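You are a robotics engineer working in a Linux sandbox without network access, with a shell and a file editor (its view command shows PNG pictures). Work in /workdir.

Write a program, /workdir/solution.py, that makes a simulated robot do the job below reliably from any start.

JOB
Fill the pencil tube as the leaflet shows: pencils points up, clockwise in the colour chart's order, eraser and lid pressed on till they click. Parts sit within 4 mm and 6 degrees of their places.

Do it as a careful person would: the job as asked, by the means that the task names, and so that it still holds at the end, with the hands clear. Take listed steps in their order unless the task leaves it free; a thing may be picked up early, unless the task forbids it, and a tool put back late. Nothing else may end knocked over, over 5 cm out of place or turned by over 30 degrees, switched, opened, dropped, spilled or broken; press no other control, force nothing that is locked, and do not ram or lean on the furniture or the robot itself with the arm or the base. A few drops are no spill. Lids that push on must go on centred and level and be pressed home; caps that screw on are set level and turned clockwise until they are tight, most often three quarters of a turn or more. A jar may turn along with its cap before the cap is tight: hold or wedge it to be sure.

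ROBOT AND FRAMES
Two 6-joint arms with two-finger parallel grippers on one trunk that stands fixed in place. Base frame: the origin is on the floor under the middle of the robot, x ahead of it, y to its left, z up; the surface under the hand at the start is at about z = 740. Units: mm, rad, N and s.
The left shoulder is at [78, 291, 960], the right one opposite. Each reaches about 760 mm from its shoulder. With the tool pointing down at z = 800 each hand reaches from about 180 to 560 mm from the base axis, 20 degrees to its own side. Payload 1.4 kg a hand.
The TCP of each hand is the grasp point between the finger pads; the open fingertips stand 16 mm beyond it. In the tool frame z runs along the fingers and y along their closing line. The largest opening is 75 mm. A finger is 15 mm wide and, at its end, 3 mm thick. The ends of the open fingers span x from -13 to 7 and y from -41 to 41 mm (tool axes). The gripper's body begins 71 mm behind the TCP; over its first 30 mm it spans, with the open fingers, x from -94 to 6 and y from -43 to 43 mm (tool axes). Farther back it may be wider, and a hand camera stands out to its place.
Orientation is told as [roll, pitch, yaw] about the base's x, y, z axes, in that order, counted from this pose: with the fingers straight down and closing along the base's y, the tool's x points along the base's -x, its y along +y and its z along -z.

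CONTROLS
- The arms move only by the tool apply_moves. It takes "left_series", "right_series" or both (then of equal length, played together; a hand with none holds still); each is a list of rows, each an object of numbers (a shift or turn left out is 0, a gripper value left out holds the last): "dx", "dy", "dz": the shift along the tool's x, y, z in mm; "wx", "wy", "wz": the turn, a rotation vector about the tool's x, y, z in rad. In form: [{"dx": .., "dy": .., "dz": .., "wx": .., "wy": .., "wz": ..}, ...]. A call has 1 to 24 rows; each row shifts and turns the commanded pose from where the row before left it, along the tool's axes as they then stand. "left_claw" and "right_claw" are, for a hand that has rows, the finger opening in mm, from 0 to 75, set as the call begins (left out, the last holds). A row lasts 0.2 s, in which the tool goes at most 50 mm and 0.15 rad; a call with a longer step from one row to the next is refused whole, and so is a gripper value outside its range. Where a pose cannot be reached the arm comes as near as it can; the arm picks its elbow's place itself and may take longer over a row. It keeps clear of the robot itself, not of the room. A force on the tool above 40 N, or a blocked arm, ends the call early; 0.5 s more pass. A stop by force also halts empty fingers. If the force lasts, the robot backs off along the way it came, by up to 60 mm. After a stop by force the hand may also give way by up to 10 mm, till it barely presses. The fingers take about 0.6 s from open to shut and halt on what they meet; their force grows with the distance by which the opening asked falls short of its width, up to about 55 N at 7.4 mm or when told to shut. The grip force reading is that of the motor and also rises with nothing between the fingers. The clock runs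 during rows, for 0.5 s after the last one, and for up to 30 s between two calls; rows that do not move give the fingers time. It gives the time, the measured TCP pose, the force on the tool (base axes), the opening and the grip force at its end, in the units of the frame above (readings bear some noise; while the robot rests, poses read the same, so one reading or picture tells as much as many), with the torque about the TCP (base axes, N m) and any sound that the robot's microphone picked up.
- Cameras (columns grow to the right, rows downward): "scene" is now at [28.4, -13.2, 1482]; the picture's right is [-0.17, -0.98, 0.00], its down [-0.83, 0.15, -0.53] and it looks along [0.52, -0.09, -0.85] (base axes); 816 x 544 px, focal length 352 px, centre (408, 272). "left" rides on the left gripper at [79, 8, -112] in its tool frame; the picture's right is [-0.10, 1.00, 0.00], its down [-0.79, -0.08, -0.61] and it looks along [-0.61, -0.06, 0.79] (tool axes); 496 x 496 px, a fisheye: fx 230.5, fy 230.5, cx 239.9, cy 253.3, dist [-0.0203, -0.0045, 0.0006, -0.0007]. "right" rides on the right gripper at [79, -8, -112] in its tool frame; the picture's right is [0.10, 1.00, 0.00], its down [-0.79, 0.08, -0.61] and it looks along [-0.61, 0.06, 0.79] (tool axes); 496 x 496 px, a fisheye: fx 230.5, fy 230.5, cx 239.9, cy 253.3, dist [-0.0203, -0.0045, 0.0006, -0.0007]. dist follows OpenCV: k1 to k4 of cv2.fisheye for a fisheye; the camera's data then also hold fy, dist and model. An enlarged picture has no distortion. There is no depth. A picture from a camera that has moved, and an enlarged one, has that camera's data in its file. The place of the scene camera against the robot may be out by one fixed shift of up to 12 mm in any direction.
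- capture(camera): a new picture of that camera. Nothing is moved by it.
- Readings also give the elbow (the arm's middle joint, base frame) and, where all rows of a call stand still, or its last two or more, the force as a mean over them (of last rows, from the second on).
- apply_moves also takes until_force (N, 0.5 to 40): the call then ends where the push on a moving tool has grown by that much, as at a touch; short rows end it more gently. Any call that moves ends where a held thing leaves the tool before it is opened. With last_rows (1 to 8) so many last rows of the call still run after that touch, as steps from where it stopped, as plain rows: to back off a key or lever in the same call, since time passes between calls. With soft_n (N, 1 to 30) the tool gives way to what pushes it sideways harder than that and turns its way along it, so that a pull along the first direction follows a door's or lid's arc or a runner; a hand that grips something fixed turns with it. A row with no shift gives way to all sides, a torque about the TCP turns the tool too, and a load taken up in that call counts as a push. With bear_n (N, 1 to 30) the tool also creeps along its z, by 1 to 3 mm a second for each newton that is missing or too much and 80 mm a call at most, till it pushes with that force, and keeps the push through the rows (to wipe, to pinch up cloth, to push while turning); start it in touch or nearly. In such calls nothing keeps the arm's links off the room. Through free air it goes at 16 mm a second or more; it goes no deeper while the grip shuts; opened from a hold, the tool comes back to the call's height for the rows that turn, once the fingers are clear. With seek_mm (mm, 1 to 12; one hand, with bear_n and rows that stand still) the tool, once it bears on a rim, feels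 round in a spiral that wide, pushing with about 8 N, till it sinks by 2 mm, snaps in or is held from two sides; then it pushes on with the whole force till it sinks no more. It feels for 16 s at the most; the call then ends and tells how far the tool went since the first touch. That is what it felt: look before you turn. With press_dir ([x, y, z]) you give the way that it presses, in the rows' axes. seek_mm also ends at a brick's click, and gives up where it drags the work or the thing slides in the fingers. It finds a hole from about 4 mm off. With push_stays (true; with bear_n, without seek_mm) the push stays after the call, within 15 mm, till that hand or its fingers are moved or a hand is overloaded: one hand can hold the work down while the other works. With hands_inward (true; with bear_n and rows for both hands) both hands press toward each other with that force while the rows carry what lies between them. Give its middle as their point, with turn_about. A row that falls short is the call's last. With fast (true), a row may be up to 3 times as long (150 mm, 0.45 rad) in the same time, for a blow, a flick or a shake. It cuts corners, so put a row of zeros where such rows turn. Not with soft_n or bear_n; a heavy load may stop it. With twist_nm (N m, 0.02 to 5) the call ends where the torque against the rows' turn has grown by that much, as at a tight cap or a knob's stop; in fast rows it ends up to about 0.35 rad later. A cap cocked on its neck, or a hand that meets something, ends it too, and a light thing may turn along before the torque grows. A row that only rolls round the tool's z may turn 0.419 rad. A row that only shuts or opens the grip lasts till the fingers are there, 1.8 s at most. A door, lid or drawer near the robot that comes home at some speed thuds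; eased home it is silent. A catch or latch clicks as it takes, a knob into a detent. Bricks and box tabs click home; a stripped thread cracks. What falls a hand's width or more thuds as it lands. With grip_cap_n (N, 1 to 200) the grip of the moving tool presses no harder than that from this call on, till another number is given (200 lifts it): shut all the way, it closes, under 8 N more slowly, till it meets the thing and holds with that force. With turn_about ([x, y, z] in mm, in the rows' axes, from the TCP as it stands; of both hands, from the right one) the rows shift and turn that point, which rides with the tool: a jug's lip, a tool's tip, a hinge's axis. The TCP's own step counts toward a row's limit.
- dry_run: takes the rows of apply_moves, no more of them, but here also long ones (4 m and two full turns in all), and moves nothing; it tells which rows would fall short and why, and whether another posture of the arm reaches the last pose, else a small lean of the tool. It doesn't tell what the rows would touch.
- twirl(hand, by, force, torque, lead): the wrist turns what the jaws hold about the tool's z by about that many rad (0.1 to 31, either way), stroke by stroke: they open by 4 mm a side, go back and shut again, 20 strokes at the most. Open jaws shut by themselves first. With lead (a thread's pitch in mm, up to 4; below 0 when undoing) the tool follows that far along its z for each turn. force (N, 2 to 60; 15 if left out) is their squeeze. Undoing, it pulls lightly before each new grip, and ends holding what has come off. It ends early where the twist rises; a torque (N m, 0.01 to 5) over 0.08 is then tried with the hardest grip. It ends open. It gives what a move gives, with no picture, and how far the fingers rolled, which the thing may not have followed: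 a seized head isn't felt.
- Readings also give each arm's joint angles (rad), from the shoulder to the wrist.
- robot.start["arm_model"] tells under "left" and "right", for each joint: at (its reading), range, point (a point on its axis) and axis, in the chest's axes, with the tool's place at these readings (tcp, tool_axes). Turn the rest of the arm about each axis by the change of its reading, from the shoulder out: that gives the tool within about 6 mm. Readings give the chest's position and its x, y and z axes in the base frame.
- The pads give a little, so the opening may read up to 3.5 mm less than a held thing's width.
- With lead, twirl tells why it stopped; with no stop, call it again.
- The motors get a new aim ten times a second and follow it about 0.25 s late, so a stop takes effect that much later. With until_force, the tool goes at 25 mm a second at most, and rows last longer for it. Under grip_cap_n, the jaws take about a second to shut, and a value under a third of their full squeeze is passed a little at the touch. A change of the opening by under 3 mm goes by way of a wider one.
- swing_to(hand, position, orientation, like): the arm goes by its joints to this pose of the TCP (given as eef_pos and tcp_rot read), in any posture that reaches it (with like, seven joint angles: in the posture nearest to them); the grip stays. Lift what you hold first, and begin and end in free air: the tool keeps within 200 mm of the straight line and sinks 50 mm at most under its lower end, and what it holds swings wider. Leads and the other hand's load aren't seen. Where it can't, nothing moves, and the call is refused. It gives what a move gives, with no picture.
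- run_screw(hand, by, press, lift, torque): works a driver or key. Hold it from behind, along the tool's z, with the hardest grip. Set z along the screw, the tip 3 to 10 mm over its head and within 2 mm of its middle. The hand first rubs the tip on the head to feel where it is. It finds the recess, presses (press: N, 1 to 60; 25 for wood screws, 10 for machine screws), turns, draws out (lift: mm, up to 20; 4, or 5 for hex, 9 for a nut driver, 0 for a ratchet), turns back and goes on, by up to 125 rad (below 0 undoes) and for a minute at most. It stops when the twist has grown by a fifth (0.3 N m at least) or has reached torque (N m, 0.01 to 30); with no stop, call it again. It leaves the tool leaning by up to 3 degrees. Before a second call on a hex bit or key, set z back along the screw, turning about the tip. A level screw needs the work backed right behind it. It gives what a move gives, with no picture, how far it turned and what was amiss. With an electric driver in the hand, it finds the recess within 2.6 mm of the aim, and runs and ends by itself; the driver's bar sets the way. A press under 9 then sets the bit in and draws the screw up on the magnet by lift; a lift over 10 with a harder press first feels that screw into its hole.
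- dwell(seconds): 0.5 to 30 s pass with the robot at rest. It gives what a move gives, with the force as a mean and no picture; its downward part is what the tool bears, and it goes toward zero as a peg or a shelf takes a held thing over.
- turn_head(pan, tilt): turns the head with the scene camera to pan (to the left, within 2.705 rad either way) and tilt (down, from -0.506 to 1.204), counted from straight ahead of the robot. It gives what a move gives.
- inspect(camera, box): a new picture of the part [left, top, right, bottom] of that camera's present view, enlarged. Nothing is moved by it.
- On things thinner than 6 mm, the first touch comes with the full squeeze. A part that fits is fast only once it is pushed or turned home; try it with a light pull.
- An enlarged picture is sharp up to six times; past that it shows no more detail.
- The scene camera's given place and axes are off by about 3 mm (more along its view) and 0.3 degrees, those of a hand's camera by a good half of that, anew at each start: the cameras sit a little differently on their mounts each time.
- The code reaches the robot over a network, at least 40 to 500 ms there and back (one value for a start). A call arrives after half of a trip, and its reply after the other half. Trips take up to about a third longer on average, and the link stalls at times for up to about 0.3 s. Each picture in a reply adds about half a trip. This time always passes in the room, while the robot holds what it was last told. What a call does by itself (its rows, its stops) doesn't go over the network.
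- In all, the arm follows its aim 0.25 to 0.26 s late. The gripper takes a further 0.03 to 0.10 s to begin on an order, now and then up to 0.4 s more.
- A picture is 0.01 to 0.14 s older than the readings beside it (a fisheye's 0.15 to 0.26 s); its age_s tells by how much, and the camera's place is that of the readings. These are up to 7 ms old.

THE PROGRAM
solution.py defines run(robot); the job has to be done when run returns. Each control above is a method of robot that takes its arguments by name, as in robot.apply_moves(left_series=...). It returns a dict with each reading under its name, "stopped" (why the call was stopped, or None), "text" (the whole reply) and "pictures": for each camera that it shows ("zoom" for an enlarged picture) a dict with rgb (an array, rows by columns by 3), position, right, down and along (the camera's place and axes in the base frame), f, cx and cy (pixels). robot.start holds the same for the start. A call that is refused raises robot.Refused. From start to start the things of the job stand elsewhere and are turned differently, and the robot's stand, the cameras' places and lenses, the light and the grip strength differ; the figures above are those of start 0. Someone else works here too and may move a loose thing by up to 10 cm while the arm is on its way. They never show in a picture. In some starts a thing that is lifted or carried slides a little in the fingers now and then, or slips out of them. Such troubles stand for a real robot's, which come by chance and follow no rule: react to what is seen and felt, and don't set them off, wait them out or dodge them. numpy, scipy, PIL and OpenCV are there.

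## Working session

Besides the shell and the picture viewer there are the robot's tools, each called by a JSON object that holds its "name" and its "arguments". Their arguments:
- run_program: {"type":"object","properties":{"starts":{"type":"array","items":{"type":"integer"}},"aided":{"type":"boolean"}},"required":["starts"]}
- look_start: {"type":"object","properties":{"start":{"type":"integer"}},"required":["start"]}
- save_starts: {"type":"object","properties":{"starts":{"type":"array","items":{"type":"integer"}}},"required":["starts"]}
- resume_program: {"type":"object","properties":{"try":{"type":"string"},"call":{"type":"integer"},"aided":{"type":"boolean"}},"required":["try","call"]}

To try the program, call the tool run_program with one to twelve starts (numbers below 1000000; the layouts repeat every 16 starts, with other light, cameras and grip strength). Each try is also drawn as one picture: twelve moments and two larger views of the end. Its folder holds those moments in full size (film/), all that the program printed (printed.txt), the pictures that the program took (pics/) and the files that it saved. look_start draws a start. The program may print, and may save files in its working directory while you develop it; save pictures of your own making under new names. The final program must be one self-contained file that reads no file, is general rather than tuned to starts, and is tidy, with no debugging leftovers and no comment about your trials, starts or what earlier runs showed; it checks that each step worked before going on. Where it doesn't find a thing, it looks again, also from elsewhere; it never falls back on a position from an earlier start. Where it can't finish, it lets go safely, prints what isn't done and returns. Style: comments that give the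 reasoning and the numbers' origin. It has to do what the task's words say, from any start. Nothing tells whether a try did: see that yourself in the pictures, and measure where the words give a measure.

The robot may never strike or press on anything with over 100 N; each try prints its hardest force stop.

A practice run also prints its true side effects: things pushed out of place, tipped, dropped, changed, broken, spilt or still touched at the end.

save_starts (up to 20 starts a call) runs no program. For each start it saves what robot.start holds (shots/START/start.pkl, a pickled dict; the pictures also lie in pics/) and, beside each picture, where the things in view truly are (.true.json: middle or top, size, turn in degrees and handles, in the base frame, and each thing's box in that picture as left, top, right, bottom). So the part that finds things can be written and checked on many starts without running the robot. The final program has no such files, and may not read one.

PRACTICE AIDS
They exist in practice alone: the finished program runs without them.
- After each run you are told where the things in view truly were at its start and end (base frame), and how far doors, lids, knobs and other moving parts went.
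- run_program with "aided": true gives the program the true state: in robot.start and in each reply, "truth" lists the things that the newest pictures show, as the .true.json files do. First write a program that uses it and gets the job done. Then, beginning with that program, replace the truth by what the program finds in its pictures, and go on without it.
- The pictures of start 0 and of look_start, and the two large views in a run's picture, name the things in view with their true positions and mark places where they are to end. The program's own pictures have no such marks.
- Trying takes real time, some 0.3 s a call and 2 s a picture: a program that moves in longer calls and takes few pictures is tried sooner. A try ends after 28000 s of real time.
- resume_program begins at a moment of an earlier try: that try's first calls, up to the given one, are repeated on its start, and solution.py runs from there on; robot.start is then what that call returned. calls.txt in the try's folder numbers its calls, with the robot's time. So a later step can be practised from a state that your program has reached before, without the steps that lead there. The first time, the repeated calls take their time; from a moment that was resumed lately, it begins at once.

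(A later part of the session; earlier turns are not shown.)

View /workdir/v/a.jpg

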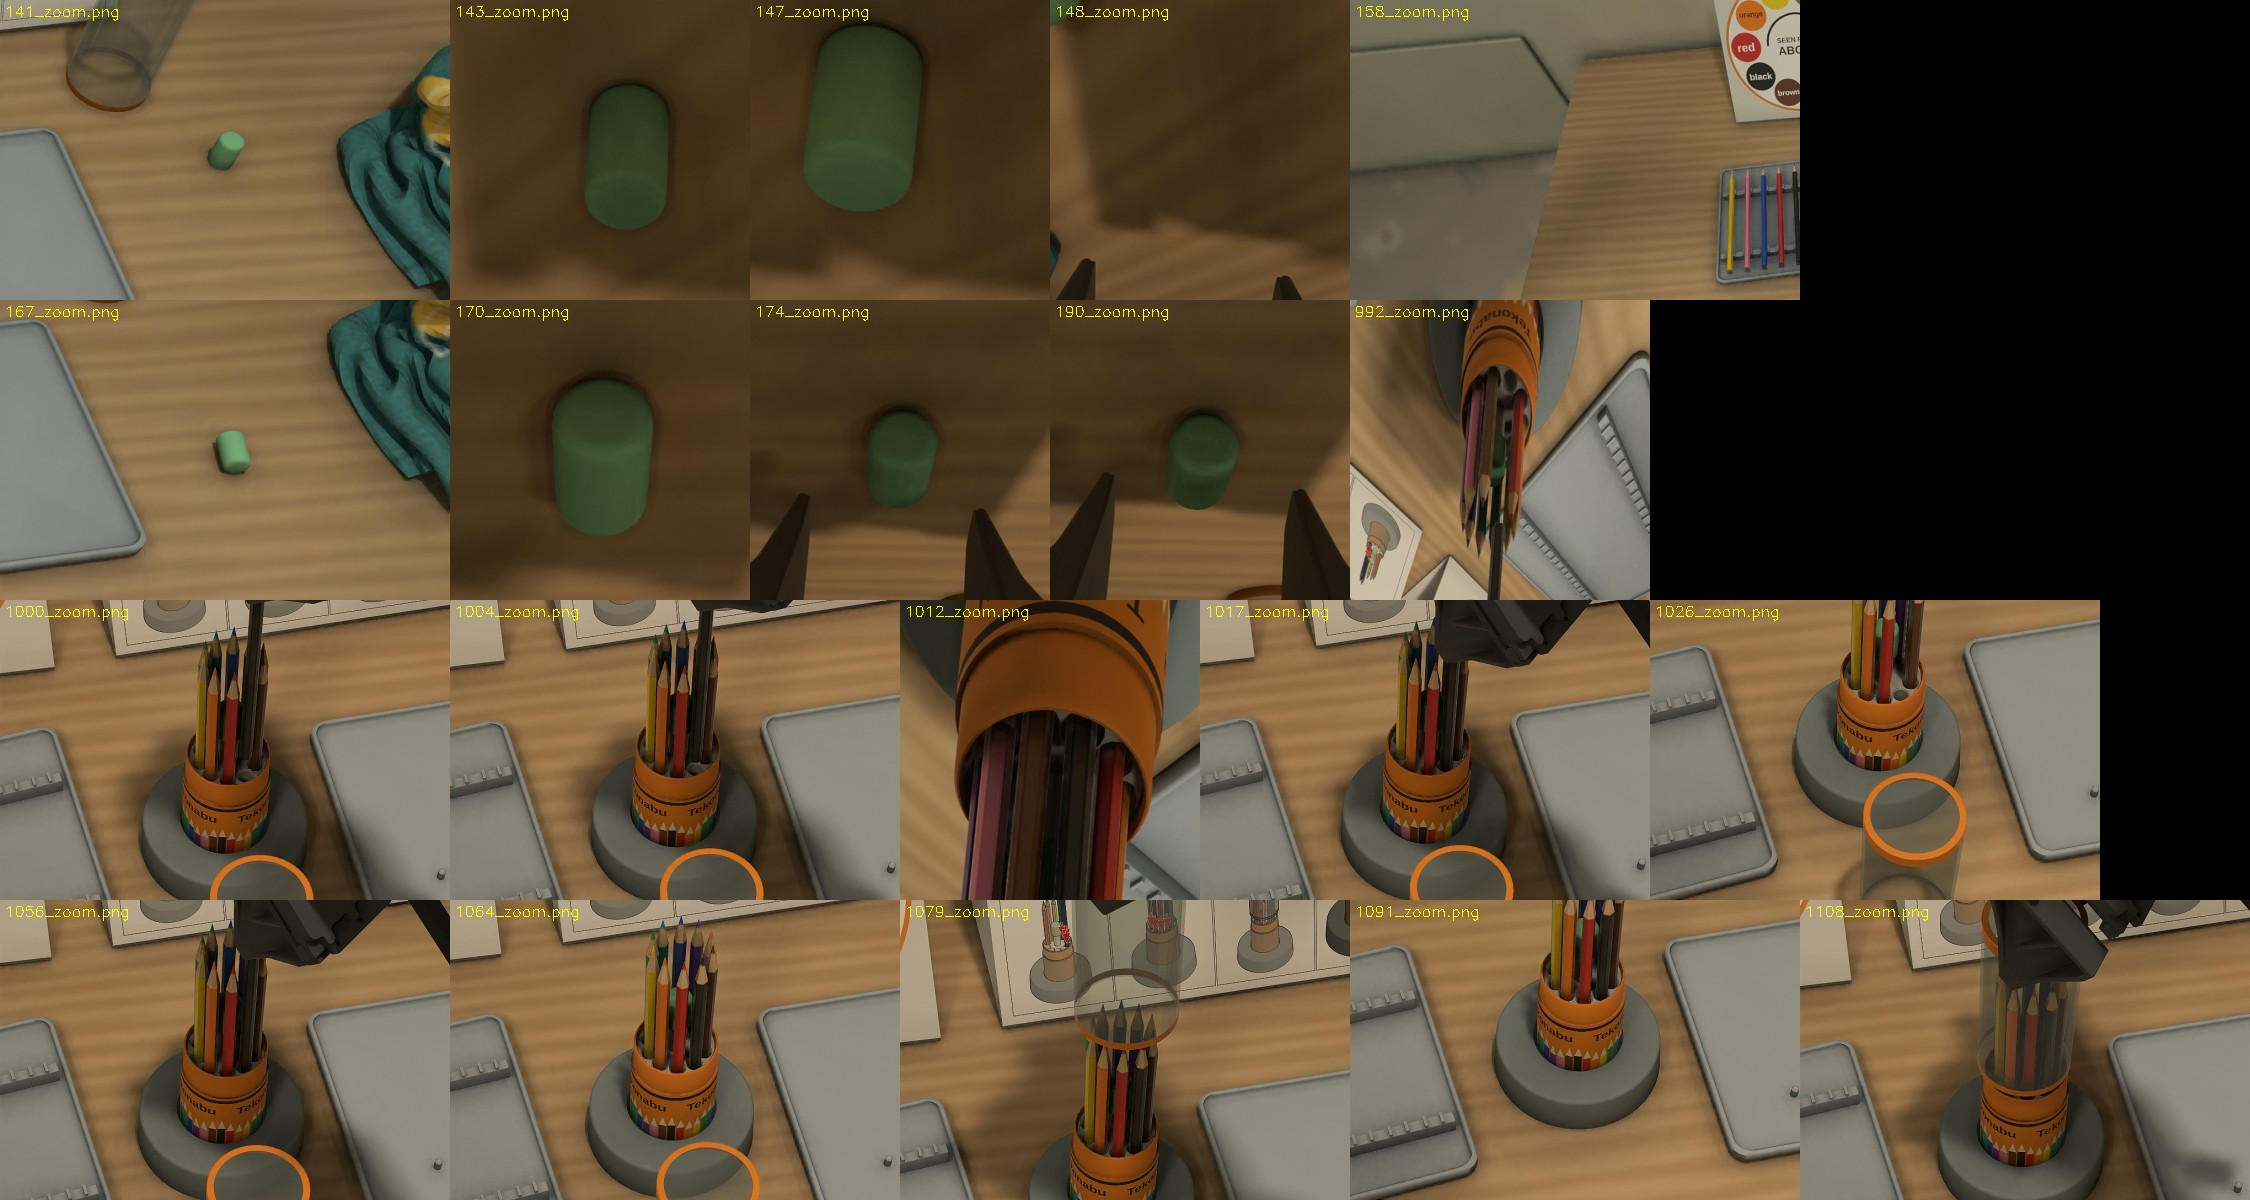

